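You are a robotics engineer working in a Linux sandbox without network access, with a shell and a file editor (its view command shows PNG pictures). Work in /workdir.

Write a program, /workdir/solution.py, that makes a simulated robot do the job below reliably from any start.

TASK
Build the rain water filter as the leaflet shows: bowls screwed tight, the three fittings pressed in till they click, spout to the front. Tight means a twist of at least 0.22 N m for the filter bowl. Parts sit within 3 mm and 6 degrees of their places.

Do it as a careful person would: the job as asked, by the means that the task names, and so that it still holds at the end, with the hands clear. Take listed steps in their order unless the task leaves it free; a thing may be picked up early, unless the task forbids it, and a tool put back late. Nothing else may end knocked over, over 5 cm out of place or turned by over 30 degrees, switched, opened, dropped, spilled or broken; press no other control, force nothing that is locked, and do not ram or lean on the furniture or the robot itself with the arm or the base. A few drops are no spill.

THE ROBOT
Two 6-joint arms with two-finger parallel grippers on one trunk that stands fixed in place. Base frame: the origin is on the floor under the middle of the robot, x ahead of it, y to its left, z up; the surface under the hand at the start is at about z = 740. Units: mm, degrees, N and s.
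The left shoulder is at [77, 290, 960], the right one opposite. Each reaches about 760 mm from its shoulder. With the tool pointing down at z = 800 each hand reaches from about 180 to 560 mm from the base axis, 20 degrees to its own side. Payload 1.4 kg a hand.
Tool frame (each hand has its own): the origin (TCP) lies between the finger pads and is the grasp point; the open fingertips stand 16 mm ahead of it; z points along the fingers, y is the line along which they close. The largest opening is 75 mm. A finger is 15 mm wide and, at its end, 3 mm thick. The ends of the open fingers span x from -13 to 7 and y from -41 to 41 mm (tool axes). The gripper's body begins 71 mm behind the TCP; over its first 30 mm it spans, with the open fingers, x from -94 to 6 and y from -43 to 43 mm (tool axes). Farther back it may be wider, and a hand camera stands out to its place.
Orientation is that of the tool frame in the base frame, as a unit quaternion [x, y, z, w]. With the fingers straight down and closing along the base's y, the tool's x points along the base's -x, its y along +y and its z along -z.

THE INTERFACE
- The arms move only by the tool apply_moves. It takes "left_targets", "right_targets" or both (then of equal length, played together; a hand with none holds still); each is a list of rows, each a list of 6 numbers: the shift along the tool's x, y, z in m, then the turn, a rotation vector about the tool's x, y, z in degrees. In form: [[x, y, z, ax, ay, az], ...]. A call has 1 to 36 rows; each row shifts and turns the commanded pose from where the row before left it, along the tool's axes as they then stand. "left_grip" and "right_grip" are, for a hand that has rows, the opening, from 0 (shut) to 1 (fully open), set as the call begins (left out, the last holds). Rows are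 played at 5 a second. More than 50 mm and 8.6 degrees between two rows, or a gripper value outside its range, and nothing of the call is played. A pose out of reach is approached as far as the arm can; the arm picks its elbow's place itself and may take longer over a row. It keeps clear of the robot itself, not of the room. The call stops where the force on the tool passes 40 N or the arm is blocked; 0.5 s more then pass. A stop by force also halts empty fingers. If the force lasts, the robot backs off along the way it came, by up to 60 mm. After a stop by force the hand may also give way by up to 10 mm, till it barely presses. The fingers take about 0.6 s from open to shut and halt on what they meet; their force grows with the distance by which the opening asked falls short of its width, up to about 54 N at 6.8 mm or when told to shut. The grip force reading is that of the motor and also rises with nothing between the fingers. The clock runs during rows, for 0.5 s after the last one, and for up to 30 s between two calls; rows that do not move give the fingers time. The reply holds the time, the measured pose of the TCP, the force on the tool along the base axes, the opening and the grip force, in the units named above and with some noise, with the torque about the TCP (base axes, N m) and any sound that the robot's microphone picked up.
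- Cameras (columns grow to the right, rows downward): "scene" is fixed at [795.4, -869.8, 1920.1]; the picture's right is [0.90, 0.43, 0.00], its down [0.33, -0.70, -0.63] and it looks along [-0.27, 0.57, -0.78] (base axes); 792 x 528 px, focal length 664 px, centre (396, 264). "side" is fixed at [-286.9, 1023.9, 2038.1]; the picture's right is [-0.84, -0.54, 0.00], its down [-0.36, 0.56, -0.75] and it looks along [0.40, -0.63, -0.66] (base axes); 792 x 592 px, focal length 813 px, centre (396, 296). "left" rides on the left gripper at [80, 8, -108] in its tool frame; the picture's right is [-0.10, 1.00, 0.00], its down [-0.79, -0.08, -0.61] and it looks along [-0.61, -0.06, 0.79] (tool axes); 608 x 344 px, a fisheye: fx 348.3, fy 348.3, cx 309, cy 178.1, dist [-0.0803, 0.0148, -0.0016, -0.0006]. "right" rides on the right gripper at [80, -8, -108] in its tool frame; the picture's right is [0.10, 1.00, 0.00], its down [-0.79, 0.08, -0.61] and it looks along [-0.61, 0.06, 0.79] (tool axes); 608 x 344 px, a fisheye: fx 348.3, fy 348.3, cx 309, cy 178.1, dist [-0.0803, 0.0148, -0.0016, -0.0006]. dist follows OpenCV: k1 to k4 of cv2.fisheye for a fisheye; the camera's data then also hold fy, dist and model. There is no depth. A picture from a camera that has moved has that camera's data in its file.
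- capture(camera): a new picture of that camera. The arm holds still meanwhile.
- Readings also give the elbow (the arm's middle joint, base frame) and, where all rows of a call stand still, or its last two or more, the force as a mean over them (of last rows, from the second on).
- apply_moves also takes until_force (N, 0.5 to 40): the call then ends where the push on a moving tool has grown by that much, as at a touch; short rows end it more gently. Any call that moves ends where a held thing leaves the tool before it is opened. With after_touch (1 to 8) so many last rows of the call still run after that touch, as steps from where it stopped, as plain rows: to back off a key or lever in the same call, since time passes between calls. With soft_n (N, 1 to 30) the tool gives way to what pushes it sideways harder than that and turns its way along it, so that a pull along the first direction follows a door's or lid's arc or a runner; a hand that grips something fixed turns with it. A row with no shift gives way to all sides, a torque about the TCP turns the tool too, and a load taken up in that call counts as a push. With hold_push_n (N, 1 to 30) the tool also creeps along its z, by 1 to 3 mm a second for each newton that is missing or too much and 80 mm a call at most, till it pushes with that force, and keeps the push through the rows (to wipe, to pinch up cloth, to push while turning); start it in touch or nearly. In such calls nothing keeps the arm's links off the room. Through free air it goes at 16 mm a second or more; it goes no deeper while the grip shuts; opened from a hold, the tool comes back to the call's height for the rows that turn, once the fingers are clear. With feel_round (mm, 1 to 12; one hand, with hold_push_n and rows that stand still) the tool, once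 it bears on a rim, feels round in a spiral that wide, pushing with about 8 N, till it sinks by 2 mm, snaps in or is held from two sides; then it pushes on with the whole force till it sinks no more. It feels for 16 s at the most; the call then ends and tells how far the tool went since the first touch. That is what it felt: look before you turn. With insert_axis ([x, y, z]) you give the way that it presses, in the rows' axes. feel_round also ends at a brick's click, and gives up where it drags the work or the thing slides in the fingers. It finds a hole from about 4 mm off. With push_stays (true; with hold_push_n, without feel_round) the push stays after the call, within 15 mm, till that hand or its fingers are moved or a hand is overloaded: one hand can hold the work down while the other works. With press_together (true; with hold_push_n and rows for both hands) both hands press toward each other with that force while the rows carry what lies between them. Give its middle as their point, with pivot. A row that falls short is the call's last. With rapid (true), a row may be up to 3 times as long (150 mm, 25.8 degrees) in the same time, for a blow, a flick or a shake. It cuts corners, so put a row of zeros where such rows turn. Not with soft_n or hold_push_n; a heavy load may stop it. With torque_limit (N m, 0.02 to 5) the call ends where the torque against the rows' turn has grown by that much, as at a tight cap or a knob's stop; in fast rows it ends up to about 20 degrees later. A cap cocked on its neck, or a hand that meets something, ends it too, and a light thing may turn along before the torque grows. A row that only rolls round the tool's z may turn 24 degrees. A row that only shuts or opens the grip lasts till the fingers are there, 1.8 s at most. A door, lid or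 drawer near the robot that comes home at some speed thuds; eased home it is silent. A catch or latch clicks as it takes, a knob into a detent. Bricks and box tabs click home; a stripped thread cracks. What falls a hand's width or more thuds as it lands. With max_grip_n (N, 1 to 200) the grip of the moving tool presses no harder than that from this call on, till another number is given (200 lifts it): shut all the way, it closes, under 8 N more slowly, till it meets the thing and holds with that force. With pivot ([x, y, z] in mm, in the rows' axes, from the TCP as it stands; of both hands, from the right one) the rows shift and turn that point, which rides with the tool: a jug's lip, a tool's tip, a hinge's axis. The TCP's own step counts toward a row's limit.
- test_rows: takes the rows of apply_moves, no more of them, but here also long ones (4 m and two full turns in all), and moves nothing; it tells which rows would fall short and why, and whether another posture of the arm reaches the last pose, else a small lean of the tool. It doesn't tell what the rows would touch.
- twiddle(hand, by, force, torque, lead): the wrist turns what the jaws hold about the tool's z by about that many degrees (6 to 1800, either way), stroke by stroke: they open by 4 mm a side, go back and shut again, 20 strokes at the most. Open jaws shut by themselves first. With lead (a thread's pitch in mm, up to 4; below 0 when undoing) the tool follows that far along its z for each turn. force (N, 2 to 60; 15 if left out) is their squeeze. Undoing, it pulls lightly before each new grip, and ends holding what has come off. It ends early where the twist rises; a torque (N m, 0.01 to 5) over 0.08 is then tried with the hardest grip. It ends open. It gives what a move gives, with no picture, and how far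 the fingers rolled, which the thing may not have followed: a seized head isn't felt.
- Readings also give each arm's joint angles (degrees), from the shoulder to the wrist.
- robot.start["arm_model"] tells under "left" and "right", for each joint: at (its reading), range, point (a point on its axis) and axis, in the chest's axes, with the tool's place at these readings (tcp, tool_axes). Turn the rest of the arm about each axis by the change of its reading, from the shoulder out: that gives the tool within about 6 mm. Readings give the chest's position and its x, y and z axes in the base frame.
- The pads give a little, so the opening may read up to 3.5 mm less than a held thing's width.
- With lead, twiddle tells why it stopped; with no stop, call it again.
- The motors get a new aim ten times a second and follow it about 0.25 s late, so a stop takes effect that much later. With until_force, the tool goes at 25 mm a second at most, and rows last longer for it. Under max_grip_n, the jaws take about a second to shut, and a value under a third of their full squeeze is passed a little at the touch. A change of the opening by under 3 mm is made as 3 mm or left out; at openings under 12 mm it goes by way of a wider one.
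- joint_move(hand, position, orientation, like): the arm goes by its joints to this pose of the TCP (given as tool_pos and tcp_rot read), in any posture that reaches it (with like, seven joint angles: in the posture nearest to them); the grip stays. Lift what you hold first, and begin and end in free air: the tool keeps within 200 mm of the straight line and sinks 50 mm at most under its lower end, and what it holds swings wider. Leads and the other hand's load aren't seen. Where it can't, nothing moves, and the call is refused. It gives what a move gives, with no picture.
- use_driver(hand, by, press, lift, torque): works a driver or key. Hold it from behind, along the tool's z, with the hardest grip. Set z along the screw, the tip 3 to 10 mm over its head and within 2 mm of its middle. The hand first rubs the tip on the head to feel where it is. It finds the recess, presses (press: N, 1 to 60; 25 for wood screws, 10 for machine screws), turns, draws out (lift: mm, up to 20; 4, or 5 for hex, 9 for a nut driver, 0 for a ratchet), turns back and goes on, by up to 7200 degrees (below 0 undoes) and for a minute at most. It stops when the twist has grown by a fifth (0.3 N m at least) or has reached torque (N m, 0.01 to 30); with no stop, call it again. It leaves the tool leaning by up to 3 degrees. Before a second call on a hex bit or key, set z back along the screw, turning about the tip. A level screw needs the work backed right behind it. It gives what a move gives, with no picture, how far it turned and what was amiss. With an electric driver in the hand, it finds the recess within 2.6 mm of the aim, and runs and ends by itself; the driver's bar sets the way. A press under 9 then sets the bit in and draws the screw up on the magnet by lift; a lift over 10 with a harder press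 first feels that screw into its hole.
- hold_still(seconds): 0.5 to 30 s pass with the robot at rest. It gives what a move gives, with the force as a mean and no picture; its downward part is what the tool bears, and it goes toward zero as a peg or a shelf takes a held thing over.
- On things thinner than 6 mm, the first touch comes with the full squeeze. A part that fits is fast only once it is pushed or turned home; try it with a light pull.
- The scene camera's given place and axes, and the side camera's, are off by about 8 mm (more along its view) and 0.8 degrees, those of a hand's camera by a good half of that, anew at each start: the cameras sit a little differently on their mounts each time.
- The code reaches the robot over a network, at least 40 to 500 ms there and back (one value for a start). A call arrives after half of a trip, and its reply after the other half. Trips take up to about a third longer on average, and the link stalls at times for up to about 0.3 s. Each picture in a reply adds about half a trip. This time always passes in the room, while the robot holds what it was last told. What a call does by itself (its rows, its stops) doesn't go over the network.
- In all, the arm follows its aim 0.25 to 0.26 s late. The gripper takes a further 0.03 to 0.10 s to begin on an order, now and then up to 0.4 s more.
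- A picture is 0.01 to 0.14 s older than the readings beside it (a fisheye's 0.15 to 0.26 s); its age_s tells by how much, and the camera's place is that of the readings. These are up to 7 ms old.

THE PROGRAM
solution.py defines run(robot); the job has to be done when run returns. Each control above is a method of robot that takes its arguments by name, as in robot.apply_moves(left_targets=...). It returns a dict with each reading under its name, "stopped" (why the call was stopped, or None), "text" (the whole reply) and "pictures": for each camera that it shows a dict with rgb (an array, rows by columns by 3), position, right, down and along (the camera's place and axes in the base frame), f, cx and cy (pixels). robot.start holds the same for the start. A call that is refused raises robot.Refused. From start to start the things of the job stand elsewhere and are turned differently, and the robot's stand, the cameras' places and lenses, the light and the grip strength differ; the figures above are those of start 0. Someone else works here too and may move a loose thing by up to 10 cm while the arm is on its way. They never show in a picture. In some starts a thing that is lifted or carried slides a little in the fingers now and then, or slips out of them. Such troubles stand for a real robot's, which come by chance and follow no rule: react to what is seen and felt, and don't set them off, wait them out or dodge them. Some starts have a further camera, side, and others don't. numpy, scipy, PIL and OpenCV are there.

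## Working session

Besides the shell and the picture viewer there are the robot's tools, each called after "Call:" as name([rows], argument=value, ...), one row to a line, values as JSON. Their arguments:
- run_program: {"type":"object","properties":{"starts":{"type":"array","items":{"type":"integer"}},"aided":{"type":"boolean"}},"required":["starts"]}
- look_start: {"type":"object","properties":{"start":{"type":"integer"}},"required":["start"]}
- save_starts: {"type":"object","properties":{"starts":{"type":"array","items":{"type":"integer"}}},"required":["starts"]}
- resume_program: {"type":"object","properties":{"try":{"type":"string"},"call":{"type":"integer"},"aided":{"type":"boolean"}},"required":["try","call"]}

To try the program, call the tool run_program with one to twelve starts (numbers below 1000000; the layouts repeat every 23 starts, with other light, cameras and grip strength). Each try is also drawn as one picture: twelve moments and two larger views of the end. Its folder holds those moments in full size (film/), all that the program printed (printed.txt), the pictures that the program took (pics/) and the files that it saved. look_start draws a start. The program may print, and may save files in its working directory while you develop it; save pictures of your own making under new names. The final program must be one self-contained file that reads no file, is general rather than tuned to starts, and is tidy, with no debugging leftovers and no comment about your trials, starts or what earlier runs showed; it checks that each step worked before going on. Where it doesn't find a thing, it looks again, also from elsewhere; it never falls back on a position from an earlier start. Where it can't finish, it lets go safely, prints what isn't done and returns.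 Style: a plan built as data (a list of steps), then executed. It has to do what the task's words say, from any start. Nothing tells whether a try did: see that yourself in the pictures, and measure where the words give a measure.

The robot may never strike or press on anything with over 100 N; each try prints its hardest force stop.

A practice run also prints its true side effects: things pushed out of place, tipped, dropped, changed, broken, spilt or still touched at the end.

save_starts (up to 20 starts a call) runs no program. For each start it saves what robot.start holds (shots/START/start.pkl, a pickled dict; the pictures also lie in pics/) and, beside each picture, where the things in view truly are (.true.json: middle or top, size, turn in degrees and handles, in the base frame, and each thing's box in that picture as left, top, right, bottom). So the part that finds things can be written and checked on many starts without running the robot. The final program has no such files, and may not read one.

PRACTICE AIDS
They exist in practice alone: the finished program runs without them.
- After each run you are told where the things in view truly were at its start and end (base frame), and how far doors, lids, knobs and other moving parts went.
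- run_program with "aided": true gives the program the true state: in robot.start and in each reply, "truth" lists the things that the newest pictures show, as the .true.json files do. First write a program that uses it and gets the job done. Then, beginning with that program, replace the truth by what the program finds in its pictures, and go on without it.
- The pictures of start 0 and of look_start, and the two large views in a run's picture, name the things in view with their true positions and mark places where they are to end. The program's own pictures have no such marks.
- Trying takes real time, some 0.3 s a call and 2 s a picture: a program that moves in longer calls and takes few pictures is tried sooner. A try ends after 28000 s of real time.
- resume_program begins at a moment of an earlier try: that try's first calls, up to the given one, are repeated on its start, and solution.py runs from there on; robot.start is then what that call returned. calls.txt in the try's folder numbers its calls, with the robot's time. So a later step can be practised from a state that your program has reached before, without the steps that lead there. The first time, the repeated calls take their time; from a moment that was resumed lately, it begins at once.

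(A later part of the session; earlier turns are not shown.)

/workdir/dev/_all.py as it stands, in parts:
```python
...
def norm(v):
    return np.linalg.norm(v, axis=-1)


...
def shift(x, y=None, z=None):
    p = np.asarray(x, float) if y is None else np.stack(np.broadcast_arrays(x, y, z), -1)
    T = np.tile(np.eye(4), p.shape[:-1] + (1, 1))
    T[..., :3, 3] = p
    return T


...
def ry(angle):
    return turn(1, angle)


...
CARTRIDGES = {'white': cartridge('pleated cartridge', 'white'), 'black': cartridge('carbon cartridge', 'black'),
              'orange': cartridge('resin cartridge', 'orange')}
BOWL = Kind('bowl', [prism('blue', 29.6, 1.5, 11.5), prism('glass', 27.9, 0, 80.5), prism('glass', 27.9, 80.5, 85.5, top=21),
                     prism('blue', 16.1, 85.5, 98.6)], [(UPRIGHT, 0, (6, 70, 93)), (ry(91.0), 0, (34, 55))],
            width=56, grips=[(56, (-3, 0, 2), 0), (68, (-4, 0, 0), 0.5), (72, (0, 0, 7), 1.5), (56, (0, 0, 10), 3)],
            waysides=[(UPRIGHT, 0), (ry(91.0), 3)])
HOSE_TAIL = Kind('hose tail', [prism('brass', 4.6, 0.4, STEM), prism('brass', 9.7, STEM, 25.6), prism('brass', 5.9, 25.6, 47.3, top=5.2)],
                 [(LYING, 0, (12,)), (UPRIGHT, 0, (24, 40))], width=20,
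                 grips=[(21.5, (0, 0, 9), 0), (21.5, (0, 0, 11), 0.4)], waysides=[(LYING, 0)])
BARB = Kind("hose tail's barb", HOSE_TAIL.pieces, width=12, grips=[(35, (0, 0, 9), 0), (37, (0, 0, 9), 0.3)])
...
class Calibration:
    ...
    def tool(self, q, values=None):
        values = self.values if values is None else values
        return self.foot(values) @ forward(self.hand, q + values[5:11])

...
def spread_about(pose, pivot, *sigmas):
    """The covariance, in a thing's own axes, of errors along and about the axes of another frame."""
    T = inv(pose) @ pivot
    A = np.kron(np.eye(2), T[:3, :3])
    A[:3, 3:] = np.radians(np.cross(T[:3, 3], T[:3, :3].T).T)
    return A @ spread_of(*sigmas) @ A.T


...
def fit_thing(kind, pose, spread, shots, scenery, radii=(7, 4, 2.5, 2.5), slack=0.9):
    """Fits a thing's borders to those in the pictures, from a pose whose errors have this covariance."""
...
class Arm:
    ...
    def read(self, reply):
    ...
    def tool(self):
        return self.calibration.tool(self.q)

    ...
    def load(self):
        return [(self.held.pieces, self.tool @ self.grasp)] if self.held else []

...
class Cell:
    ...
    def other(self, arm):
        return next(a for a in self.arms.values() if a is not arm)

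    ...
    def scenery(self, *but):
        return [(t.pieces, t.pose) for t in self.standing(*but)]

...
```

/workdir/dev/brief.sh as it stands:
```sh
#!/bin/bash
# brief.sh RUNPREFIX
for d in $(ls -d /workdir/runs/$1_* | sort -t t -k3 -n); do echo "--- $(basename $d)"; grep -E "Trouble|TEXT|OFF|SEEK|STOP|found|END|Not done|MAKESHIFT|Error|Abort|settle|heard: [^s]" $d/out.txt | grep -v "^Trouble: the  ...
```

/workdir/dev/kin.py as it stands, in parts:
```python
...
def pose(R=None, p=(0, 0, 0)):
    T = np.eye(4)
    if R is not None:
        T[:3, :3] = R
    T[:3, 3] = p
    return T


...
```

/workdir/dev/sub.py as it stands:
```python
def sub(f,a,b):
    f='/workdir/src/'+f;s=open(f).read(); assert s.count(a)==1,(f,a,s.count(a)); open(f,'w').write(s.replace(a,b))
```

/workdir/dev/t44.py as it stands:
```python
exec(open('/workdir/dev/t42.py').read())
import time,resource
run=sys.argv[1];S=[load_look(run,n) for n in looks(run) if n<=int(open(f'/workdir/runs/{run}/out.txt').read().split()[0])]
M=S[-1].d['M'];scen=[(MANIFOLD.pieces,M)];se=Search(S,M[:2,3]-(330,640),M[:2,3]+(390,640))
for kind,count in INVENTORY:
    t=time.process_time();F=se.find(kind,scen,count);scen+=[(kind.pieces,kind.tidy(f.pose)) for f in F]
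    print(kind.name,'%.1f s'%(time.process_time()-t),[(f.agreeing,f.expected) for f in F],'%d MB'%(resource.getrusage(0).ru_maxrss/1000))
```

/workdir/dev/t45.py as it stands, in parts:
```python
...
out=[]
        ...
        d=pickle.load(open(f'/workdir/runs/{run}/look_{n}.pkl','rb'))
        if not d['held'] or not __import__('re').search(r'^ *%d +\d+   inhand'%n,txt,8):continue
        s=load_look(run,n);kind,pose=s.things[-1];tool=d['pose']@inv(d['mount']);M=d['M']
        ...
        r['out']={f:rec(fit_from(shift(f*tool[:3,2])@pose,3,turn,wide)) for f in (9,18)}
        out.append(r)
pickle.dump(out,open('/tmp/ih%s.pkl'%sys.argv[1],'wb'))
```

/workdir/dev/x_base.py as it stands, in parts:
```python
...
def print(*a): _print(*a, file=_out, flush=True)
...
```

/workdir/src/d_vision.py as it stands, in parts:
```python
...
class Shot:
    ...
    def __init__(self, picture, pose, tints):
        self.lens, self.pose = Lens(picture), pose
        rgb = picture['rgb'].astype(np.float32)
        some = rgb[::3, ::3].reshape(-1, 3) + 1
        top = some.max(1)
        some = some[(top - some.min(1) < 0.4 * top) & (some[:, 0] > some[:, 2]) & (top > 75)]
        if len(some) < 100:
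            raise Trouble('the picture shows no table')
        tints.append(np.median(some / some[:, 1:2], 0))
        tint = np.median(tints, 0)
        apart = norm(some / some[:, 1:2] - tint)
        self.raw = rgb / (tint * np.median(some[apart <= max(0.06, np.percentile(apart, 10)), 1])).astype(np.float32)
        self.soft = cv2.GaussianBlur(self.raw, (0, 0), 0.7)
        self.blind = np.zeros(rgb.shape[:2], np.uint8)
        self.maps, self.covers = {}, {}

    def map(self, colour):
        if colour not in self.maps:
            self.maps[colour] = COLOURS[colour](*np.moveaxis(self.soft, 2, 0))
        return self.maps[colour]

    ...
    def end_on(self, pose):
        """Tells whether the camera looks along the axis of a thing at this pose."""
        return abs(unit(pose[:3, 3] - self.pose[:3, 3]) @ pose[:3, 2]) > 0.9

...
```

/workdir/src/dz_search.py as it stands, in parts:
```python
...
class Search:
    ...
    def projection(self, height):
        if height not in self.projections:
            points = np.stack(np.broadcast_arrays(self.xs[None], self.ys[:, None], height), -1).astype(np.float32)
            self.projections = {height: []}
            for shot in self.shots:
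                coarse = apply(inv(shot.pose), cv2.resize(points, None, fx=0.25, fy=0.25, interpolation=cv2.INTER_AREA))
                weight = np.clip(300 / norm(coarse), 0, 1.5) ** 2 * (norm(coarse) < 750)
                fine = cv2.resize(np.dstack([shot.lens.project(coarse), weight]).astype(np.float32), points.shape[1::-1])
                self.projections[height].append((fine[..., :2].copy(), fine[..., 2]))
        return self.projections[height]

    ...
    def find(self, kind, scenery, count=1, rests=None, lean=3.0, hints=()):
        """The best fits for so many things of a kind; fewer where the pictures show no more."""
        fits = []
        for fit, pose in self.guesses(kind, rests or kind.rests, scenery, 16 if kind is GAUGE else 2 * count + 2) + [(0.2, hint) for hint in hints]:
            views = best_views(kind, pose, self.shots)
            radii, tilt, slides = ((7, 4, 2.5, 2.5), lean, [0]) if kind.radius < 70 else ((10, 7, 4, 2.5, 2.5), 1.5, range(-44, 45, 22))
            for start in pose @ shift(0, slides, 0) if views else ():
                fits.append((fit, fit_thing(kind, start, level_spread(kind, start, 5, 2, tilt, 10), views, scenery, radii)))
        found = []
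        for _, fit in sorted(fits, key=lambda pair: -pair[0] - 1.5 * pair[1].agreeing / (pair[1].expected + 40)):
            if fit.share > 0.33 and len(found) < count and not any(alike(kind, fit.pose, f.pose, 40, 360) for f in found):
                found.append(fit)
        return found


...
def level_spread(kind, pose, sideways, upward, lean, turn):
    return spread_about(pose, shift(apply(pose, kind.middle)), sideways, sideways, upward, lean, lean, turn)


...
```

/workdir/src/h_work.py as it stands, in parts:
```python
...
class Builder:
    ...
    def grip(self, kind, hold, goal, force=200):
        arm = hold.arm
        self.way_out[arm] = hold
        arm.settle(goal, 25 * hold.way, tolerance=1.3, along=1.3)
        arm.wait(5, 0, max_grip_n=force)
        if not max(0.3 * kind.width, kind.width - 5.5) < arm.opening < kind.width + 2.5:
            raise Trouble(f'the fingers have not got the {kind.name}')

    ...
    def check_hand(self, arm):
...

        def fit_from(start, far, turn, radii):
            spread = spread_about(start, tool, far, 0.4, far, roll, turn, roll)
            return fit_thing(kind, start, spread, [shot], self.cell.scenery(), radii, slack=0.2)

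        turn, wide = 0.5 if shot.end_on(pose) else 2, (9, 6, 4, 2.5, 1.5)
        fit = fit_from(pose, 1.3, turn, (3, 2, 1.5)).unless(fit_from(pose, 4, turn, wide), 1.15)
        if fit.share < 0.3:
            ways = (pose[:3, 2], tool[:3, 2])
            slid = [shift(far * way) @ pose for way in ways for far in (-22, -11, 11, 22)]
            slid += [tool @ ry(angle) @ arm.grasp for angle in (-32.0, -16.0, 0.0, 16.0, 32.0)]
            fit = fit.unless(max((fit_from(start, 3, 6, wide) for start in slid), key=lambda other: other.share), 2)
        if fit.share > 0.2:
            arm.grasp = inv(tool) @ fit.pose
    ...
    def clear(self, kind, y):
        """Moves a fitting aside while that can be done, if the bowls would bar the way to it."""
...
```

```bash
cd /workdir; ls /tmp/ih*.pkl; cat > /tmp/a.py <<'E'
import pickle,numpy as np
np.set_printoptions(precision=1,suppress=True,linewidth=200)
R=pickle.load(open('/tmp/ih0.pkl','rb'))+pickle.load(open('/tmp/ih1.pkl','rb'))
sh=lambda f:f[0]/(f[1]+8)
def unless(a,b,k):return b if b[0]>k*a[0]+5 and sh(b)>sh(a) else a
for r in R:
    f=unless(r['narrow'],r['wide'],1.15)
    if r['kind'] in('gauge','spout','hose tail'):
        if f is r['wide'] or np.linalg.norm(f[2])>4:print(r['run'],r['n'],r['kind'],'endon' if r['end_on'] else '', 'W' if f is r['wide'] else 'N','err0',r['err0'],'narrow',r['narrow'][:3],'wide',r['wide'][:3])
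print()
for r in R:
    f=unless(r['narrow'],r['wide'],1.15)
    if r['kind'] in('bowl',) or 'cartr' in r['kind']:
        b=max([r['axial'][k] for k in(-9,-18,-27,-36)],key=sh)
        g=unless(f,b,1.3)
        if g is b or np.linalg.norm(g[2])>6:print(r['run'],r['n'],r['kind'],'A' if g is b else '','err0',r['err0'],'base',f[:3],'ax',b[:3],'%.2f'%((b[0]-5)/max(f[0],1)))
E
python3 /tmp/a.py
```

```text
/tmp/ih0.pkl
/tmp/ih1.pkl
026_start16 714 gauge  N err0 [ 1.  -1.2 -5.1] narrow (26, 52, array([ 0.7, -1.2, -4.5])) wide (30, 52, array([-0.3, -1.1, -2.2]))
029_start17 628 gauge  W err0 [ 1.2 -0.7  4.1] narrow (32, 63, array([-0.1, -0.8,  4.2])) wide (46, 63, array([-2.9, -1. ,  6.9]))
029_start17 630 gauge  N err0 [-3.6 -0.8  7.2] narrow (42, 63, array([-3.9, -1. ,  7.6])) wide (44, 64, array([-4.8, -1. ,  8.8]))
029_start17 657 gauge  W err0 [1.7 0.5 4.5] narrow (14, 43, array([0.8, 0.4, 4.6])) wide (31, 43, array([-3.8,  0.3,  3.4]))
029_start17 659 gauge  N err0 [-2.8  0.4  3.9] narrow (21, 49, array([-2.9,  0.4,  3.6])) wide (22, 48, array([-2.7,  0.4,  3.2]))
035_start12 759 spout  W err0 [6.6 0.3 2.6] narrow (7, 72, array([6.3, 0.9, 1.4])) wide (17, 74, array([3.1, 0.6, 1.4]))
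035_start34 731 spout endon W err0 [-3.  -3.4 10.1] narrow (4, 67, array([-2.6, -4.8, 10.6])) wide (18, 89, array([-7.2, -4.8,  8.9]))
035_start34 733 spout endon N err0 [ 2.2 -3.7 -9.5] narrow (27, 88, array([ 2.3, -4. , -9.4])) wide (33, 80, array([  2.5,  -1.2, -10.2]))
036_start50 884 spout  W err0 [-0.1  2.6 -0.2] narrow (31, 108, array([-0.8,  1.9,  0.9])) wide (63, 109, array([-2.3,  1. ,  5.6]))
036_start50 886 spout  N err0 [-5.1  1.6  9.2] narrow (60, 112, array([-5.2,  1.6,  9.4])) wide (65, 108, array([-2.7,  1. ,  5.7]))
036_start50 989 spout  N err0 [-6.9  1.2  6.4] narrow (52, 124, array([-5.9,  0.9,  4.9])) wide (60, 120, array([-2.9, -0. , -0.4]))
036_start50 1026 spout endon N err0 [-11.6 -23.   -9.6] narrow (30, 108, array([-10.4, -23.4, -11. ])) wide (28, 104, array([ -9.6, -23.3, -11.8]))
036_start50 1094 gauge  W err0 [1.6 0.6 5.1] narrow (15, 74, array([ 1. , -0.2,  5.3])) wide (36, 60, array([-1.1, -0.1,  3.3]))
036_start52 626 gauge endon N err0 [-2.9 -1.   7.5] narrow (47, 49, array([-3.7, -1. ,  8.6])) wide (45, 49, array([-4.7, -1. , 10. ]))
038_start55 681 gauge  W err0 [ 1.9 -0.3  2.7] narrow (28, 62, array([-0.2, -0.4,  1.6])) wide (40, 61, array([-1.3, -0.4,  3.1]))
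038_start55 683 gauge  N err0 [-1.8 -0.2  4.9] narrow (30, 59, array([-1.6, -0.3,  4.8])) wide (33, 59, array([-1.8, -0.2,  5.1]))
026_start4 643 hose tail  W err0 [-1.9  0.6 -0.9] narrow (32, 48, array([-2.2,  0.4, -0.2])) wide (42, 54, array([-3.2,  0.5,  1.3]))
026_start4 686 hose tail  W err0 [5.6 0.7 2.8] narrow (9, 66, array([5.2, 0.8, 2.6])) wide (26, 60, array([-0.8,  0.7,  1.9]))
029_start20 739 spout endon N err0 [-3.9 -0.5  4.7] narrow (35, 112, array([-2.9, -0.6,  3.6])) wide (42, 104, array([-0.4, -0.6, -0.5]))
029_start20 741 spout endon N err0 [-3.7 -0.6 -2.6] narrow (65, 112, array([-3.4, -0.8, -2.7])) wide (61, 112, array([-3.2, -0.8, -2.8]))
029_start20 858 spout endon N err0 [ 5.6  3.5 15.4] narrow (33, 133, array([ 5.4,  3.6, 15.5])) wide (34, 135, array([ 5.5,  3.5, 16.1]))
029_start22 787 gauge endon W err0 [-1.9  2.5  0.1] narrow (32, 54, array([-1.5,  2.1,  1.8])) wide (55, 56, array([-6.5,  2.1,  8.5]))
029_start22 789 gauge endon N err0 [-6.4  0.8  8.4] narrow (55, 56, array([-6.6,  0.7,  8.5])) wide (55, 56, array([-6.6,  0.7,  8.6]))
035_start21 739 spout endon N err0 [-6.5  1.8  2.2] narrow (24, 87, array([-5.2,  1.5,  0.8])) wide (25, 88, array([-2.5,  0.8, -1.4]))
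035_start21 785 spout  W err0 [-0.4 -0.6  0.3] narrow (21, 120, array([ 0.4, -0.5, -0.3])) wide (32, 125, array([ 0.6, -0.7, -0.2]))
035_start31 731 gauge  W err0 [4.5 0.8 3.9] narrow (30, 95, array([4. , 0.7, 3.4])) wide (45, 96, array([ 2.4,  0.7, -0.2]))
036_start51 725 spout  N err0 [ 5.4 -1.2  0.2] narrow (11, 75, array([ 4. , -1.5,  0.4])) wide (15, 76, array([ 2.3, -1.4,  1.5]))

035_start26 446 bowl  err0 [22.6  1.5 12.1] base (15, 140, array([25.2,  1.4, 14.6])) ax (15, 136, array([31. ,  1.2,  9.6])) 0.67
036_start50 224 bowl A err0 [5.3 0.3 9.4] base (43, 164, array([-0.6,  0.4,  7.3])) ax (95, 199, array([ 1.4, -0.2, -4.4])) 2.09
026_start15 213 bowl A err0 [12.9 -0.6 12.2] base (15, 186, array([13.7, -0.3,  6.9])) ax (87, 183, array([-0. , -0.5,  2.1])) 5.47
036_start51 459 bowl  err0 [ 3.5 -0.2 -1.5] base (48, 193, array([ 4.8,  0.1, -4. ])) ax (11, 150, array([-23.5,  -1.3,  -3. ])) 0.12
038_start60 135 resin cartridge A err0 [16.9 -0.3 29.2] base (56, 122, array([17.3, -0.5, 28. ])) ax (112, 132, array([ 0.7, -0.3, -0.6])) 1.91
038_start60 144 resin cartridge A err0 [23.  -1.  22.8] base (61, 130, array([20.2, -1.1, 22.9])) ax (119, 125, array([ 1.7, -1. , -2.7])) 1.87
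```

```bash
cd /workdir; export OMP_NUM_THREADS=1 OPENBLAS_NUM_THREADS=1; sed -e "s/if not d\['held'\] or/if not d['held'] or d['held'][0] not in('gauge','spout','hose tail') or/" -e "/r\['axial'\]/d" -e "/r\['out'\]/d" -e "s#/tmp/ih#/tmp/if#" dev/t45.py > dev/t46.py
python3 - <<'E'
s=open('/workdir/dev/t46.py').read()
s=s.replace("        out.append(r)","""        for iso,gr in((1.3,4),(2,4),(.8,3)):
            sp=spread_about(pose,tool,iso,.4,iso,roll,turn,roll)+spread_about(pose,shift(tool[:3,3]),0,0,gr,0,0,0)
            r[iso,gr]=rec(fit_thing(kind,pose,sp,[s],scen,wide,slack=.2))
        out.append(r)""")
open('/workdir/dev/t46.py','w').write(s)
E
time (python3 dev/t46.py 0 & python3 dev/t46.py 1; wait)
cat > /tmp/a.py <<'E'
import pickle,numpy as np
np.set_printoptions(precision=1,suppress=True,linewidth=200)
R=pickle.load(open('/tmp/if0.pkl','rb'))+pickle.load(open('/tmp/if1.pkl','rb'))
sh=lambda f:f[0]/(f[1]+8)
def unless(a,b,k):return b if b[0]>k*a[0]+5 and sh(b)>sh(a) else a
for kind in('gauge','spout','hose tail'):
  Q=[r for r in R if r['kind']==kind and np.linalg.norm(r['err0'])<6]
  print(kind,len(Q),'err0 %.2f'%np.mean([np.linalg.norm(r['err0']) for r in Q]))
  for v in('narrow','wide',(1.3,4),(2,4),(.8,3)):
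    e=[np.linalg.norm(unless(r['narrow'],r[v],1.15)[2]) for r in Q];e2=[np.linalg.norm(r[v][2]) for r in Q]
    print('  ',v,'mean %.2f max %.1f | alone %.2f %.1f'%(np.mean(e),max(e),np.mean(e2),max(e2)))
for r in R:
  if np.linalg.norm(r['err0'])>=5:print(r['run'],r['n'],r['kind'],r['err0'],[(r[v][0],round(float(np.linalg.norm(r[v][2])),1)) for v in('narrow','wide',(1.3,4),(2,4),(.8,3))])
E
python3 /tmp/a.py
```

```text
gauge 46 err0 2.73
   narrow mean 2.53 max 5.4 | alone 2.53 5.4
   wide mean 2.77 max 10.9 | alone 3.30 10.9
   (1.3, 4) mean 2.44 max 5.1 | alone 2.58 8.1
   (2, 4) mean 2.53 max 7.6 | alone 2.67 7.6
   (0.8, 3) mean 2.46 max 5.1 | alone 2.51 6.9
spout 32 err0 2.26
   narrow mean 2.04 max 4.4 | alone 2.04 4.4
   wide mean 2.17 max 6.2 | alone 2.17 6.2
   (1.3, 4) mean 2.06 max 4.4 | alone 2.13 5.1
   (2, 4) mean 2.11 max 4.4 | alone 2.11 5.1
   (0.8, 3) mean 2.04 max 4.4 | alone 2.11 5.4
hose tail 44 err0 2.06
   narrow mean 1.68 max 3.5 | alone 1.68 3.5
   wide mean 1.70 max 3.5 | alone 2.25 5.4
   (1.3, 4) mean 1.73 max 3.9 | alone 1.75 4.3
   (2, 4) mean 1.68 max 3.5 | alone 1.95 5.0
   (0.8, 3) mean 1.67 max 3.5 | alone 1.64 4.0
026_start11 758 spout [3.  4.2 1.4] [(7, 4.0), (13, 2.5), (12, 4.5), (10, 2.9), (11, 4.8)]
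026_start16 714 gauge [ 1.  -1.2 -5.1] [(26, 4.7), (30, 2.5), (26, 4.0), (29, 3.6), (29, 4.5)]
029_start17 630 gauge [-3.6 -0.8  7.2] [(42, 8.6), (44, 10.1), (45, 10.3), (47, 10.2), (44, 10.0)]
035_start12 759 spout [6.6 0.3 2.6] [(7, 6.6), (17, 3.4), (16, 3.6), (16, 3.6), (16, 3.6)]
035_start34 731 spout [-3.  -3.4 10.1] [(4, 11.9), (18, 12.4), (4, 12.7), (4, 12.4), (3, 12.6)]
035_start34 733 spout [ 2.2 -3.7 -9.5] [(27, 10.5), (33, 10.6), (33, 10.8), (33, 10.8), (37, 10.1)]
036_start50 886 spout [-5.1  1.6  9.2] [(60, 10.9), (65, 6.4), (59, 10.7), (65, 10.2), (58, 10.7)]
036_start50 989 spout [-6.9  1.2  6.4] [(52, 7.8), (60, 2.9), (59, 2.9), (58, 2.9), (61, 3.6)]
036_start50 1026 spout [-11.6 -23.   -9.6] [(30, 27.9), (28, 27.8), (28, 27.9), (30, 27.8), (30, 27.0)]
036_start50 1094 gauge [1.6 0.6 5.1] [(15, 5.4), (36, 3.5), (34, 2.5), (35, 2.9), (33, 2.2)]
036_start52 626 gauge [-2.9 -1.   7.5] [(47, 9.4), (45, 11.1), (46, 9.4), (45, 10.4), (46, 8.7)]
038_start55 683 gauge [-1.8 -0.2  4.9] [(30, 5.1), (33, 5.4), (30, 5.0), (30, 5.1), (31, 5.0)]
026_start4 686 hose tail [5.6 0.7 2.8] [(9, 5.8), (26, 2.2), (26, 1.5), (26, 1.3), (24, 1.6)]
029_start20 739 spout [-3.9 -0.5  4.7] [(35, 4.6), (42, 0.9), (35, 1.0), (41, 0.9), (37, 1.7)]
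029_start20 858 spout [ 5.6  3.5 15.4] [(33, 16.8), (34, 17.4), (36, 17.2), (35, 17.3), (34, 16.5)]
029_start22 789 gauge [-6.4  0.8  8.4] [(55, 10.8), (55, 10.8), (55, 10.8), (55, 10.8), (55, 10.7)]
035_start21 739 spout [-6.5  1.8  2.2] [(24, 5.5), (25, 3.0), (23, 3.9), (23, 4.5), (26, 4.9)]
035_start31 731 gauge [4.5 0.8 3.9] [(30, 5.3), (45, 2.5), (45, 2.8), (45, 2.7), (43, 2.7)]
036_start51 725 spout [ 5.4 -1.2  0.2] [(11, 4.3), (15, 3.1), (15, 3.3), (13, 3.2), (14, 3.3)]
real	0m24.487s
user	0m46.629s
sys	0m0.485s
```

```bash
cd /workdir; cp -r src src_ctx8; python3 - <<'E'
exec(open('/workdir/dev/sub.py').read())
sub('h_work.py',"""        def fit_from(start, far, turn, radii):
            spread = spread_about(start, tool, far, 0.4, far, roll, turn, roll)
            return fit_thing(kind, start, spread, [shot], self.cell.scenery(), radii, slack=0.2)

        turn, wide = 0.5 if shot.end_on(pose) else 2, (9, 6, 4, 2.5, 1.5)
        fit = fit_from(pose, 1.3, turn, (3, 2, 1.5)).unless(fit_from(pose, 4, turn, wide), 1.15)
        if fit.share < 0.3:
            ways = (pose[:3, 2], tool[:3, 2])
            slid = [shift(far * way) @ pose for way in ways for far in (-22, -11, 11, 22)]
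            slid += [tool @ ry(angle) @ arm.grasp for angle in (-32.0, -16.0, 0.0, 16.0, 32.0)]
            fit = fit.unless(max((fit_from(start, 3, 6, wide) for start in slid), key=lambda other: other.share), 2)
""","""        def best_from(starts, far, sunk, turn, radii=(9, 6, 4, 2.5, 1.5)):
            spreads = [spread_about(start, tool, far, 0.4, far, roll, turn, roll) + level_spread(kind, start, 0, sunk, 0, 0)
                       for start in starts]
            return max((fit_thing(kind, start, spread, [shot], self.cell.scenery(), radii, slack=0.2)
                        for start, spread in zip(starts, spreads)), key=lambda fit: fit.share)

        turn = 0.5 if shot.end_on(pose) else 2
        fit = best_from([pose], 1.3, 0, turn, (3, 2, 1.5)).unless(best_from([pose], 1.8, 4, turn), 1.15)
        if kind is BOWL or kind in CARTRIDGES.values():
            fit = fit.unless(best_from(shift(0, 0, [-9, -18, -27, -36]) @ pose, 2, 3, turn), 1.6)
        if fit.share < 0.3:
            slid = [shift(far * way) @ pose for way in (pose[:3, 2], tool[:3, 2]) for far in (-22, -11, 11, 22)]
            slid += [tool @ ry(angle) @ arm.grasp for angle in (-32.0, -16.0, 0.0, 16.0, 32.0)]
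            fit = fit.unless(best_from(slid, 3, 0, 6), 2)
""")
sub('d_vision.py',"""        self.soft = cv2.GaussianBlur(self.raw, (0, 0), 0.7)
""","")
sub('d_vision.py',"""COLOURS[colour](*np.moveaxis(self.soft, 2, 0))""","""COLOURS[colour](*cv2.split(cv2.GaussianBlur(self.raw, (0, 0), 0.7)))""")
sub('dz_search.py',"""        found = []
        for _, fit in sorted""","""        for shot in self.shots:
            shot.maps.clear()
        found = []
        for _, fit in sorted""")
sub('h_work.py',"""        if not max(0.3 * kind.width, kind.width - 5.5) < arm.opening < kind.width + 2.5:
""","""        widest = HOSE_TAIL.width if kind is BARB else kind.width
        if not max(0.3 * kind.width, kind.width - 5.5) < arm.opening < widest + 2.5:
""")
E
export OMP_NUM_THREADS=1 OPENBLAS_NUM_THREADS=1; ./mk.sh dev/x_log.py; head -30 dev/t42.py; python3 dev/t44.py 038_start60
```

```text
import sys;a=sys.argv;__name__='x'
exec(open('/workdir/dev/show.py').read())
def case(run,calls,kind,verbose=True,rests=None):
    S=[load_look(run,n) for n in calls];M=S[0].d['M']
    M0=shift(490+50*round((M[0,3]-490)/50),10+50*round((M[1,3]-10)/50),740)
    name={'gauge':'pressure gauge','spout':'outlet spout'}.get(kind.name,kind.name)
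    t=[t for s in S for t in s.d['truth'] if t['name']==name][-1];c=apply(M@inv(M0),t['centre'])
    scen=[(MANIFOLD.pieces,M)]+[(k.pieces,P) for k,P in S[0].things if k is not kind]
    se=Search(S,c[:2]-190,c[:2]+190)
    print('true tilt',t['tilt'],'z',t['centre'][2])
    if verbose:
      for f,P in se.guesses(kind,rests or kind.rests,scen,4):
        V=best_views(kind,P,S);F=fit_thing(kind,P,level_spread(kind,P,5,2,6,10),V,scen,(7,4,2.5,2.5))
        print('  %.2f'%f,np.round(apply(P,kind.middle)-c),'tilt%d yaw%d'%(angle_between(P[:3,2],UP),heading(P[:3,2])),'->',np.round(apply(F.pose,kind.middle)-c),'tilt%d yaw%d'%(angle_between(F.pose[:3,2],UP),heading(F.pose[:3,2])),F.agreeing,F.expected)
    for F in se.find(kind,scen,3,rests,lean=6):print('FOUND',np.round(apply(F.pose,kind.middle)-c,1),'tilt%d yaw%d'%(angle_between(F.pose[:3,2],UP),heading(F.pose[:3,2])),F.agreeing,F.expected)
    return S
leaflet 3.2 s [(562, 594)] 246 MB
bowl 3.7 s [(256, 359), (219, 312), (237, 357)] 266 MB
pleated cartridge 1.4 s [(194, 240)] 266 MB
carbon cartridge 1.2 s [(180, 209)] 266 MB
resin cartridge 1.5 s [(221, 283)] 266 MB
seal rest 3.4 s [(405, 547)] 266 MB
fittings holder 2.6 s [(357, 451)] 266 MB
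seal 0.8 s [(264, 313), (253, 311), (236, 282)] 266 MB
hose tail 1.6 s [(73, 107)] 266 MB
gauge 4.8 s [(57, 86)] 270 MB
spout 4.8 s [(139, 201)] 278 MB
```

Call:
run_program(starts=[56,59,62,61,60,57,58,67], aided=true)

```text
start 56: the program ran to its end; ended at 1732 s after 764 calls; force stops 0; side effects: none; picture: runs/039_start56/film.png
truly, at the start (base frame, mm): rubber seal middle [324.0, 44.0, 759.0], turned -72.0 degrees; pleated cartridge middle [415.0, 252.0, 781.0], turned 2.0 degrees; rubber seal middle [352.0, -42.0, 759.0], turned -72.0 degrees; carbon cartridge middle [588.0, 147.0, 781.0], turned 14.0 degrees; rubber seal middle [375.0, -127.0, 759.0], turned -73.0 degrees; resin cartridge middle [498.0, 183.0, 781.0], turned 99.0 degrees; filter bowl middle [648.0, -452.0, 789.0], turned -110.0 degrees; filter bowl middle [418.0, -594.0, 768.0], turned 74.0 degrees; filter bowl middle [478.0, -488.0, 768.0], turned 1.0 degrees; hose tail middle [429.0, -231.0, 750.0], turned 11.0 degrees; pressure gauge middle [429.0, -130.0, 765.0], turned -9.0 degrees; outlet spout middle [314.0, -452.0, 748.0], turned 70.0 degrees; fittings holder middle [370.0, -360.0, 751.0], turned -90.0 degrees; seal rest middle [352.0, -42.0, 748.0], turned -72.0 degrees
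truly, at the end (base frame, mm): rubber seal middle [540.0, -105.0, 775.0], turned -179.0 degrees; pleated cartridge middle [539.0, -105.0, 813.0], turned -80.0 degrees; rubber seal middle [540.0, -295.0, 775.0], turned 10.0 degrees; carbon cartridge middle [541.0, -200.0, 813.0], turned -15.0 degrees; rubber seal middle [540.0, -199.0, 775.0], turned -105.0 degrees; resin cartridge middle [539.0, -295.0, 813.0], turned 59.0 degrees; filter bowl middle [540.0, -105.0, 827.0], turned -126.0 degrees; filter bowl middle [540.0, -200.0, 827.0], turned 169.0 degrees; filter bowl middle [540.0, -295.0, 827.0], turned 176.0 degrees; hose tail middle [540.0, 7.0, 798.0], turned -111.0 degrees; pressure gauge middle [540.0, -40.0, 794.0], turned -54.0 degrees; outlet spout middle [519.0, -369.0, 800.0], turned -88.0 degrees; fittings holder middle [370.0, -360.0, 751.0], turned -90.0 degrees

start 59: the program ran to its end; ended at 1589 s after 720 calls; force stops 0; side effects: none; picture: runs/039_start59/film.png
truly, at the start (base frame, mm): rubber seal middle [292.0, 122.0, 759.0], turned -87.0 degrees; pleated cartridge middle [538.0, 212.0, 781.0], turned 41.0 degrees; rubber seal middle [297.0, 32.0, 759.0], turned -87.0 degrees; carbon cartridge middle [630.0, 287.0, 781.0], turned 23.0 degrees; rubber seal middle [302.0, -58.0, 759.0], turned -87.0 degrees; resin cartridge middle [435.0, 291.0, 781.0], turned 178.0 degrees; filter bowl middle [544.0, -361.0, 789.0], turned -78.0 degrees; filter bowl middle [518.0, -472.0, 789.0], turned -86.0 degrees; filter bowl middle [439.0, -372.0, 789.0], turned -80.0 degrees; hose tail middle [371.0, -49.0, 750.0], turned 73.0 degrees; pressure gauge middle [561.0, -573.0, 760.0], turned -165.0 degrees; outlet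 spout middle [310.0, -301.0, 775.0], turned -28.0 degrees; seal rest middle [297.0, 32.0, 748.0], turned -87.0 degrees; fittings holder middle [317.0, -217.0, 751.0], turned -88.0 degrees
truly, at the end (base frame, mm): rubber seal middle [490.0, -5.0, 775.0], turned -20.0 degrees; pleated cartridge middle [490.0, -5.0, 813.0], turned 162.0 degrees; rubber seal middle [489.0, -100.0, 775.0], turned 33.0 degrees; carbon cartridge middle [491.0, -100.0, 813.0], turned -22.0 degrees; rubber seal middle [489.0, -195.0, 775.0], turned 17.0 degrees; resin cartridge middle [490.0, -194.0, 813.0], turned -177.0 degrees; filter bowl middle [490.0, -100.0, 827.0], turned -94.0 degrees; filter bowl middle [490.0, -195.0, 827.0], turned -96.0 degrees; filter bowl middle [490.0, -5.0, 827.0], turned -87.0 degrees; hose tail middle [490.0, 107.0, 798.0], turned 77.0 degrees; pressure gauge middle [490.0, 60.0, 794.0], turned -158.0 degrees; outlet spout middle [469.0, -268.0, 800.0], turned -89.0 degrees; fittings holder middle [318.0, -217.0, 751.0], turned -87.0 degrees

start 62: the program ran to its end; ended at 1663 s after 759 calls; force stops 0; side effects: none; picture: runs/039_start62/film.png
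truly, at the start (base frame, mm): rubber seal middle [375.0, 349.0, 759.0], turned -94.0 degrees; pleated cartridge middle [613.0, 250.0, 781.0], turned 0.0 degrees; rubber seal middle [369.0, 259.0, 759.0], turned -94.0 degrees; carbon cartridge middle [565.0, 307.0, 781.0], turned -161.0 degrees; rubber seal middle [363.0, 169.0, 759.0], turned -94.0 degrees; resin cartridge middle [544.0, 397.0, 781.0], turned -172.0 degrees; filter bowl middle [523.0, -262.0, 789.0], turned -90.0 degrees; filter bowl middle [473.0, -419.0, 789.0], turned -112.0 degrees; filter bowl middle [386.0, -326.0, 789.0], turned -70.0 degrees; hose tail middle [417.0, -177.0, 750.0], turned -115.0 degrees; pressure gauge middle [598.0, -110.0, 760.0], turned 22.0 degrees; outlet spout middle [294.0, -229.0, 748.0], turned -105.0 degrees; fittings holder middle [337.0, -137.0, 751.0], turned -79.0 degrees; seal rest middle [369.0, 259.0, 748.0], turned -94.0 degrees
truly, at the end (base frame, mm): rubber seal middle [490.0, 96.0, 775.0], turned -115.0 degrees; pleated cartridge middle [490.0, 95.0, 813.0], turned -24.0 degrees; rubber seal middle [490.0, 0.0, 775.0], turned -15.0 degrees; carbon cartridge middle [490.0, 0.0, 813.0], turned 164.0 degrees; rubber seal middle [491.0, -96.0, 775.0], turned -135.0 degrees; resin cartridge middle [489.0, -95.0, 813.0], turned 151.0 degrees; filter bowl middle [490.0, 0.0, 827.0], turned -105.0 degrees; filter bowl middle [490.0, 95.0, 827.0], turned -124.0 degrees; filter bowl middle [490.0, -95.0, 827.0], turned -82.0 degrees; hose tail middle [490.0, 207.0, 798.0], turned 80.0 degrees; pressure gauge middle [490.0, 160.0, 794.0], turned -134.0 degrees; outlet spout middle [469.0, -168.0, 800.0], turned -89.0 degrees; seal rest middle [369.0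, 259.0, 748.0], turned -94.0 degrees; fittings holder middle [339.0, -137.0, 751.0], turned -78.0 degrees

start 61: the program ran to its end; ended at 1911 s after 779 calls; force stops 0; side effects: none; picture: runs/039_start61/film.png
truly, at the start (base frame, mm): rubber seal middle [347.0, 179.0, 759.0], turned -93.0 degrees; pleated cartridge middle [557.0, 286.0, 781.0], turned -129.0 degrees; rubber seal middle [342.0, 89.0, 759.0], turned -93.0 degrees; carbon cartridge middle [643.0, 39.0, 781.0], turned 12.0 degrees; rubber seal middle [337.0, -1.0, 759.0], turned -93.0 degrees; resin cartridge middle [511.0, 202.0, 781.0], turned -12.0 degrees; filter bowl middle [609.0, -352.0, 789.0], turned -54.0 degrees; filter bowl middle [492.0, -526.0, 789.0], turned -60.0 degrees; filter bowl middle [469.0, -406.0, 789.0], turned -90.0 degrees; hose tail middle [434.0, 126.0, 750.0], turned 136.0 degrees; pressure gauge middle [295.0, -410.0, 760.0], turned 17.0 degrees; outlet spout middle [447.0, -297.0, 748.0], turned 33.0 degrees; seal rest middle [342.0, 89.0, 748.0], turned -93.0 degrees; fittings holder middle [370.0, -260.0, 751.0], turned -90.0 degrees
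truly, at the end (base frame, mm): rubber seal middle [539.0, -5.0, 775.0], turned -154.0 degrees; pleated cartridge middle [540.0, -6.0, 813.0], turned -167.0 degrees; rubber seal middle [540.0, -100.0, 775.0], turned 167.0 degrees; carbon cartridge middle [540.0, -100.0, 813.0], turned 0.0 degrees; rubber seal middle [541.0, -195.0, 775.0], turned 167.0 degrees; resin cartridge middle [539.0, -195.0, 813.0], turned -52.0 degrees; filter bowl middle [540.0, -195.0, 827.0], turned -72.0 degrees; filter bowl middle [540.0, -100.0, 827.0], turned -63.0 degrees; filter bowl middle [540.0, -5.0, 827.0], turned -105.0 degrees; hose tail middle [540.0, 107.0, 798.0], turned 99.0 degrees; pressure gauge middle [540.0, 60.0, 794.0], turned 93.0 degrees; outlet spout middle [519.0, -268.0, 800.0], turned -90.0 degrees; fittings holder middle [370.0, -260.0, 751.0], turned -90.0 degrees

start 60: the program ran to its end; ended at 1773 s after 759 calls; force stops 0; side effects: none; picture: runs/039_start60/film.png
truly, at the start (base frame, mm): rubber seal middle [427.0, 297.0, 759.0], turned -90.0 degrees; pleated cartridge middle [706.0, 181.0, 781.0], turned 39.0 degrees; rubber seal middle [427.0, 207.0, 759.0], turned -90.0 degrees; carbon cartridge middle [541.0, 280.0, 781.0], turned -132.0 degrees; rubber seal middle [426.0, 117.0, 759.0], turned -90.0 degrees; resin cartridge middle [301.0, 233.0, 781.0], turned -104.0 degrees; filter bowl middle [614.0, -342.0, 789.0], turned -87.0 degrees; filter bowl middle [496.0, -453.0, 789.0], turned -125.0 degrees; filter bowl middle [488.0, -346.0, 789.0], turned -63.0 degrees; hose tail middle [295.0, -286.0, 750.0], turned -49.0 degrees; pressure gauge middle [466.0, -18.0, 760.0], turned -30.0 degrees; outlet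 spout middle [387.0, -347.0, 775.0], turned -26.0 degrees; fittings holder middle [392.0, -262.0, 751.0], turned -86.0 degrees; seal rest middle [427.0, 207.0, 748.0], turned -90.0 degrees
truly, at the end (base frame, mm): rubber seal middle [540.0, -49.0, 775.0], turned -98.0 degrees; pleated cartridge middle [539.0, 45.0, 813.0], turned 30.0 degrees; rubber seal middle [540.0, 45.0, 775.0], turned 124.0 degrees; carbon cartridge middle [540.0, -50.0, 813.0], turned -160.0 degrees; rubber seal middle [539.0, -145.0, 775.0], turned -113.0 degrees; resin cartridge middle [540.0, -144.0, 813.0], turned -141.0 degrees; filter bowl middle [540.0, -145.0, 827.0], turned -89.0 degrees; filter bowl middle [540.0, -50.0, 827.0], turned -143.0 degrees; filter bowl middle [540.0, 45.0, 827.0], turned -71.0 degrees; hose tail middle [540.0, 157.0, 798.0], turned 33.0 degrees; pressure gauge middle [540.0, 110.0, 794.0], turned -112.0 degrees; outlet spout middle [519.0, -218.0, 800.0], turned -89.0 degrees; fittings holder middle [392.0, -263.0, 751.0], turned -85.0 degrees; seal rest middle [427.0, 204.0, 748.0], turned -91.0 degrees

start 57: the program ran to its end; ended at 1890 s after 820 calls; force stops 0; side effects: none; picture: runs/039_start57/film.png
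truly, at the start (base frame, mm): rubber seal middle [367.0, 146.0, 759.0], turned -92.0 degrees; pleated cartridge middle [676.0, -75.0, 781.0], turned 164.0 degrees; rubber seal middle [363.0, 56.0, 759.0], turned -92.0 degrees; carbon cartridge middle [532.0, 248.0, 781.0], turned -25.0 degrees; rubber seal middle [360.0, -34.0, 759.0], turned -92.0 degrees; resin cartridge middle [664.0, 205.0, 781.0], turned 124.0 degrees; filter bowl middle [689.0, -369.0, 789.0], turned -93.0 degrees; filter bowl middle [487.0, -499.0, 789.0], turned -67.0 degrees; filter bowl middle [464.0, -349.0, 789.0], turned -69.0 degrees; hose tail middle [393.0, -146.0, 750.0], turned -103.0 degrees; pressure gauge middle [478.0, -121.0, 760.0], turned -107.0 degrees; outlet spout middle [356.0, -307.0, 764.0], turned 59.0 degrees; fittings holder middle [365.0, -231.0, 751.0], turned -80.0 degrees; seal rest middle [363.0, 56.0, 748.0], turned -92.0 degrees
truly, at the end (base frame, mm): rubber seal middle [590.0, -5.0, 775.0], turned -75.0 degrees; pleated cartridge middle [589.0, -5.0, 813.0], turned 172.0 degrees; rubber seal middle [589.0, -195.0, 775.0], turned 168.0 degrees; carbon cartridge middle [590.0, -100.0, 813.0], turned -68.0 degrees; rubber seal middle [590.0, -101.0, 775.0], turned -99.0 degrees; resin cartridge middle [589.0, -195.0, 813.0], turned 61.0 degrees; filter bowl middle [590.0, -195.0, 827.0], turned -104.0 degrees; filter bowl middle [590.0, -5.0, 827.0], turned -80.0 degrees; filter bowl middle [590.0, -100.0, 827.0], turned -74.0 degrees; hose tail middle [590.0, 107.0, 798.0], turned -148.0 degrees; pressure gauge middle [590.0, 60.0, 794.0], turned -115.0 degrees; outlet spout middle [569.0, -268.0, 800.0], turned -91.0 degrees; fittings holder middle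 [363.0, -233.0, 751.0], turned -79.0 degrees

start 58: the program ran to its end; ended at 1765 s after 798 calls; force stops 0; side effects: none; picture: runs/039_start58/film.png
truly, at the start (base frame, mm): rubber seal middle [377.0, 103.0, 759.0], turned -98.0 degrees; pleated cartridge middle [399.0, 339.0, 781.0], turned 105.0 degrees; rubber seal middle [365.0, 14.0, 759.0], turned -98.0 degrees; carbon cartridge middle [446.0, 267.0, 781.0], turned 148.0 degrees; rubber seal middle [353.0, -75.0, 759.0], turned -98.0 degrees; resin cartridge middle [553.0, 176.0, 781.0], turned 9.0 degrees; filter bowl middle [635.0, -375.0, 768.0], turned 178.0 degrees; filter bowl middle [548.0, -497.0, 768.0], turned 1.0 degrees; filter bowl middle [423.0, -426.0, 789.0], turned -81.0 degrees; hose tail middle [565.0, -135.0, 750.0], turned -8.0 degrees; pressure gauge middle [251.0, -270.0, 760.0], turned 121.0 degrees; outlet spout middle [397.0, -310.0, 748.0], turned 97.0 degrees; seal rest middle [365.0, 14.0, 748.0], turned -98.0 degrees; fittings holder middle [320.0, -260.0, 751.0], turned -90.0 degrees
truly, at the end (base frame, mm): rubber seal middle [490.0, -5.0, 775.0], turned -75.0 degrees; pleated cartridge middle [490.0, -5.0, 813.0], turned 81.0 degrees; rubber seal middle [490.0, -100.0, 775.0], turned -114.0 degrees; carbon cartridge middle [490.0, -101.0, 813.0], turned 73.0 degrees; rubber seal middle [491.0, -196.0, 775.0], turned -114.0 degrees; resin cartridge middle [490.0, -195.0, 813.0], turned -34.0 degrees; filter bowl middle [490.0, -100.0, 827.0], turned -100.0 degrees; filter bowl middle [490.0, -195.0, 827.0], turned 163.0 degrees; filter bowl middle [490.0, -5.0, 827.0], turned -88.0 degrees; hose tail middle [490.0, 107.0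, 798.0], turned -147.0 degrees; pressure gauge middle [490.0, 60.0, 794.0], turned 146.0 degrees; outlet spout middle [469.0, -268.0, 800.0], turned -89.0 degrees; fittings holder middle [320.0, -260.0, 751.0], turned -90.0 degrees

start 67: the program ran to its end; ended at 2259 s after 858 calls; force stops 0; side effects: none; picture: runs/039_start67/film.png
truly, at the start (base frame, mm): rubber seal middle [365.0, 104.0, 759.0], turned -79.0 degrees; pleated cartridge middle [516.0, 104.0, 781.0], turned -49.0 degrees; rubber seal middle [382.0, 16.0, 759.0], turned -79.0 degrees; carbon cartridge middle [457.0, 337.0, 781.0], turned -32.0 degrees; rubber seal middle [399.0, -73.0, 759.0], turned -79.0 degrees; resin cartridge middle [486.0, -19.0, 781.0], turned 48.0 degrees; filter bowl middle [660.0, -358.0, 768.0], turned 100.0 degrees; filter bowl middle [613.0, -523.0, 789.0], turned -105.0 degrees; filter bowl middle [515.0, -413.0, 789.0], turned -112.0 degrees; hose tail middle [472.0, -228.0, 750.0], turned -77.0 degrees; pressure gauge middle [447.0, -498.0, 760.0], turned -66.0 degrees; outlet spout middle [382.0, -333.0, 776.0], turned 136.0 degrees; seal rest middle [382.0, 16.0, 748.0], turned -79.0 degrees; fittings holder middle [404.0, -281.0, 751.0], turned -95.0 degrees
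truly, at the end (base frame, mm): rubber seal middle [590.0, -100.0, 775.0], turned -98.0 degrees; pleated cartridge middle [589.0, -5.0, 813.0], turned -64.0 degrees; rubber seal middle [590.0, -6.0, 775.0], turned -46.0 degrees; carbon cartridge middle [589.0, -100.0, 813.0], turned -116.0 degrees; rubber seal middle [590.0, -195.0, 775.0], turned -83.0 degrees; resin cartridge middle [591.0, -195.0, 813.0], turned 25.0 degrees; filter bowl middle [590.0, -195.0, 827.0], turned -177.0 degrees; filter bowl middle [590.0, -100.0, 827.0], turned -112.0 degrees; filter bowl middle [590.0, -5.0, 827.0], turned -128.0 degrees; hose tail middle [590.0, 107.0, 798.0], turned -160.0 degrees; pressure gauge middle [590.0, 60.0, 794.0], turned 172.0 degrees; outlet spout middle [579.0, -397.0, 748.0], turned -107.0 degrees; fittings holder middle [404.0, -281.0, 751.0], turned -95.0 degrees
```

```bash
cd /workdir; dev/brief.sh 039 30
```

```text
--- 039_start56
 347  780    settle [[-1.5,0.0,-2.8],[-3.3,-0.6,-1.9],[-0.9,-1.1,-1.0],[-1.0,-0.5,-2.5]] F [1.8,-1.1,4.9]
 353  789  SEEK bowl at[540,-200,836] tilt0 | true-est[0.0,0.0,-0.1] tilt0 18/139
 359  804   found at[540,-200,834] tilt0 | true-est[-0.2,-0.2,1.5] tilt0 257/434
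 690 1560  SEEK gauge at[540,-40,797] tilt0 | true-est[0.0,0.0,-2.1] tilt0 24/73
 697 1582   found at[541,-40,795] tilt0 | true-est[-1.4,0.3,0.5] tilt0 70/101
 764 1732 END pics 89 cpu104
--- 039_start57
 206  497    settle [[-2.9,-0.1,-8.4],[-1.4,-1.3,-3.2]] F [12.8,8.0,1.4]
 382  890    settle [[1.8,-0.5,-1.7],[1.7,-0.1,3.7],[-0.6,-0.0,-2.4],[-0.1,1.7,4.0],[-1.4,-1.2,-3.7],[1.0,1.1,3.1]] F [1.2,-0.8,3.2]
 693 1615    settle [[-1.2,-0.3,-2.9],[0.4,0.9,1.2],[-0.9,0.6,-4.0],[-1.7,0.4,-3.9],[0.7,0.2,3.8]] F [0.4,1.3,2.4]
Trouble: the gauge touches sooner than it should.
Trouble: the spout has not clicked home.
 820 1890 END pics 89 cpu77
--- 039_start58
 531 1181  SEEK bowl at[490,-195,836] tilt0 | true-est[0.0,-0.0,-9.1] tilt0 28/152
 537 1193   found at[490,-195,827] tilt0 | true-est[0.0,-0.0,0.1] tilt0 232/419
 798 1765 END pics 93 cpu113
--- 039_start59
 333  736    settle [[0.2,-0.6,-3.0]] F [11.5,4.6,1.5]
 653 1430  SEEK gauge at[490,60,797] tilt0 | true-est[0.0,0.0,-2.1] tilt0 18/53
 660 1453   found at[492,60,794] tilt0 | true-est[-1.6,0.2,1.3] tilt0 73/129
 720 1589 END pics 81 cpu86
--- 039_start60
 195  442  SEEK pleated cartridge at[540,45,814] tilt0 | true-est[0.0,0.0,-0.8] tilt0 6/27
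 201  455   found at[539,45,814] tilt0 | true-est[0.5,0.2,-0.5] tilt0 193/247
Trouble: the bowl is not where it was.
 208  481  SEEK bowl at[496,-453,789] tilt0 | true-est[57.5,-19.7,-0.2] tilt0 1/310
 218  509   found at[556,-474,789] tilt0 | true-est[-2.0,1.3,-0.2] tilt0 222/349
 236  555    settle [[-3.0,-0.4,-7.2],[-1.1,-1.3,-3.7]] F [11.4,10.1,1.3]
 615 1434  SEEK hose tail at[385,-80,750] tilt90 | true-est[-8.0,-3.0,0.2] tilt90 2/65
 622 1456   found at[376,-84,750] tilt90 | true-est[1.2,0.7,0.1] tilt90 131/153
 759 1773 END pics 92 cpu94
--- 039_start61
 752 1847  SEEK spout at[520,-221,802] tilt1 yaw-89 | true-est[-1.2,-48.3,0.0] tilt4 yaw-90 53/82
 758 1864   found at[519,-219,801] tilt3 yaw-88 | true-est[0.3,-50.0,-0.5] tilt3 yaw-88 111/146
Trouble: the spout has not clicked home.
 779 1911 END pics 84 cpu82
--- 039_start62
 338  728    settle [[-1.1,-0.3,-4.0],[-0.7,-0.7,-2.7]] F [10.8,8.7,1.7]
 700 1537    settle [[-2.2,-1.2,2.9],[-1.7,-2.9,2.8],[-2.8,-1.2,2.0],[-2.1,-1.4,2.4],[-3.2,-1.6,0.8],[-3.0,-1.7,1.3]] F [-1.7,-2.8,13.4]
 759 1663 END pics 87 cpu102
--- 039_start67
  61  184    settle [[1.6,-0.7,3.2],[0.4,-0.7,-2.6]] F [4.5,0.4,4.2]
  89  247    settle [[-0.1,-1.0,0.5],[-1.2,-1.3,-0.3],[0.9,0.2,3.0]] F [-1.6,-1.5,2.4]
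 178  451    settle [[-2.2,1.9,0.6],[0.6,1.1,0.9],[1.5,0.2,0.4],[-0.1,0.8,-3.0]] F [2.4,-0.6,2.6]
 231  582    settle [[-3.0,-1.1,-7.3],[0.0,0.3,-4.3],[-1.1,-1.6,-2.7]] F [12.9,8.1,1.2]
 672 1720 STOP stopped in row 9 (right hand): the held thing left the tool
 678 1732  SEEK gauge at[439,-504,760] tilt0 | true-est[7.9,6.4,-0.2] tilt0 42/76
 694 1792   found at[462,-485,751] tilt62 | true-est[-16.9,-8.5,1.5] tilt61 0/85
Trouble: the gauge is not where it was.
 701 1817  SEEK gauge at[462,-485,751] tilt62 | true-est[-16.9,-8.5,1.5] tilt61 25/83
 715 1865   found at[444,-495,754] tilt62 | true-est[1.3,1.1,-1.3] tilt61 24/82
 793 2055    settle [[4.9,6.7,-6.0],[7.1,1.0,2.3],[5.5,-1.7,5.4],[2.6,-0.3,3.1],[4.2,-0.7,3.7],[3.5,-1.6,5.2]] F [1.0,0.8,3.2]
 815 2112    settle [[-0.3,1.3,-2.5],[0.1,-0.4,2.5],[-0.5,1.9,-1.9]] F [-0.3,-1.0,2.9]
 835 2162  SEEK spout at[585,-288,802] tilt0 yaw-14 | true-est[-5.8,-109.5,-53.9] tilt90 yaw-107 45/183
 845 2193   found at[580,-399,751] tilt90 yaw162 | true-est[-0.9,2.0,-2.7] tilt90 yaw-107 132/254
Trouble: there is no grasp for the spout.
Trouble: there is no grasp for the spout.
Trouble: there is no grasp for the spout.
Trouble: there is no grasp for the spout.
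Trouble: there is no grasp for the spout.
Trouble: there is no grasp for the spout.
Not done: the spout pressed in.
 858 2259 END pics 100 cpu136
```

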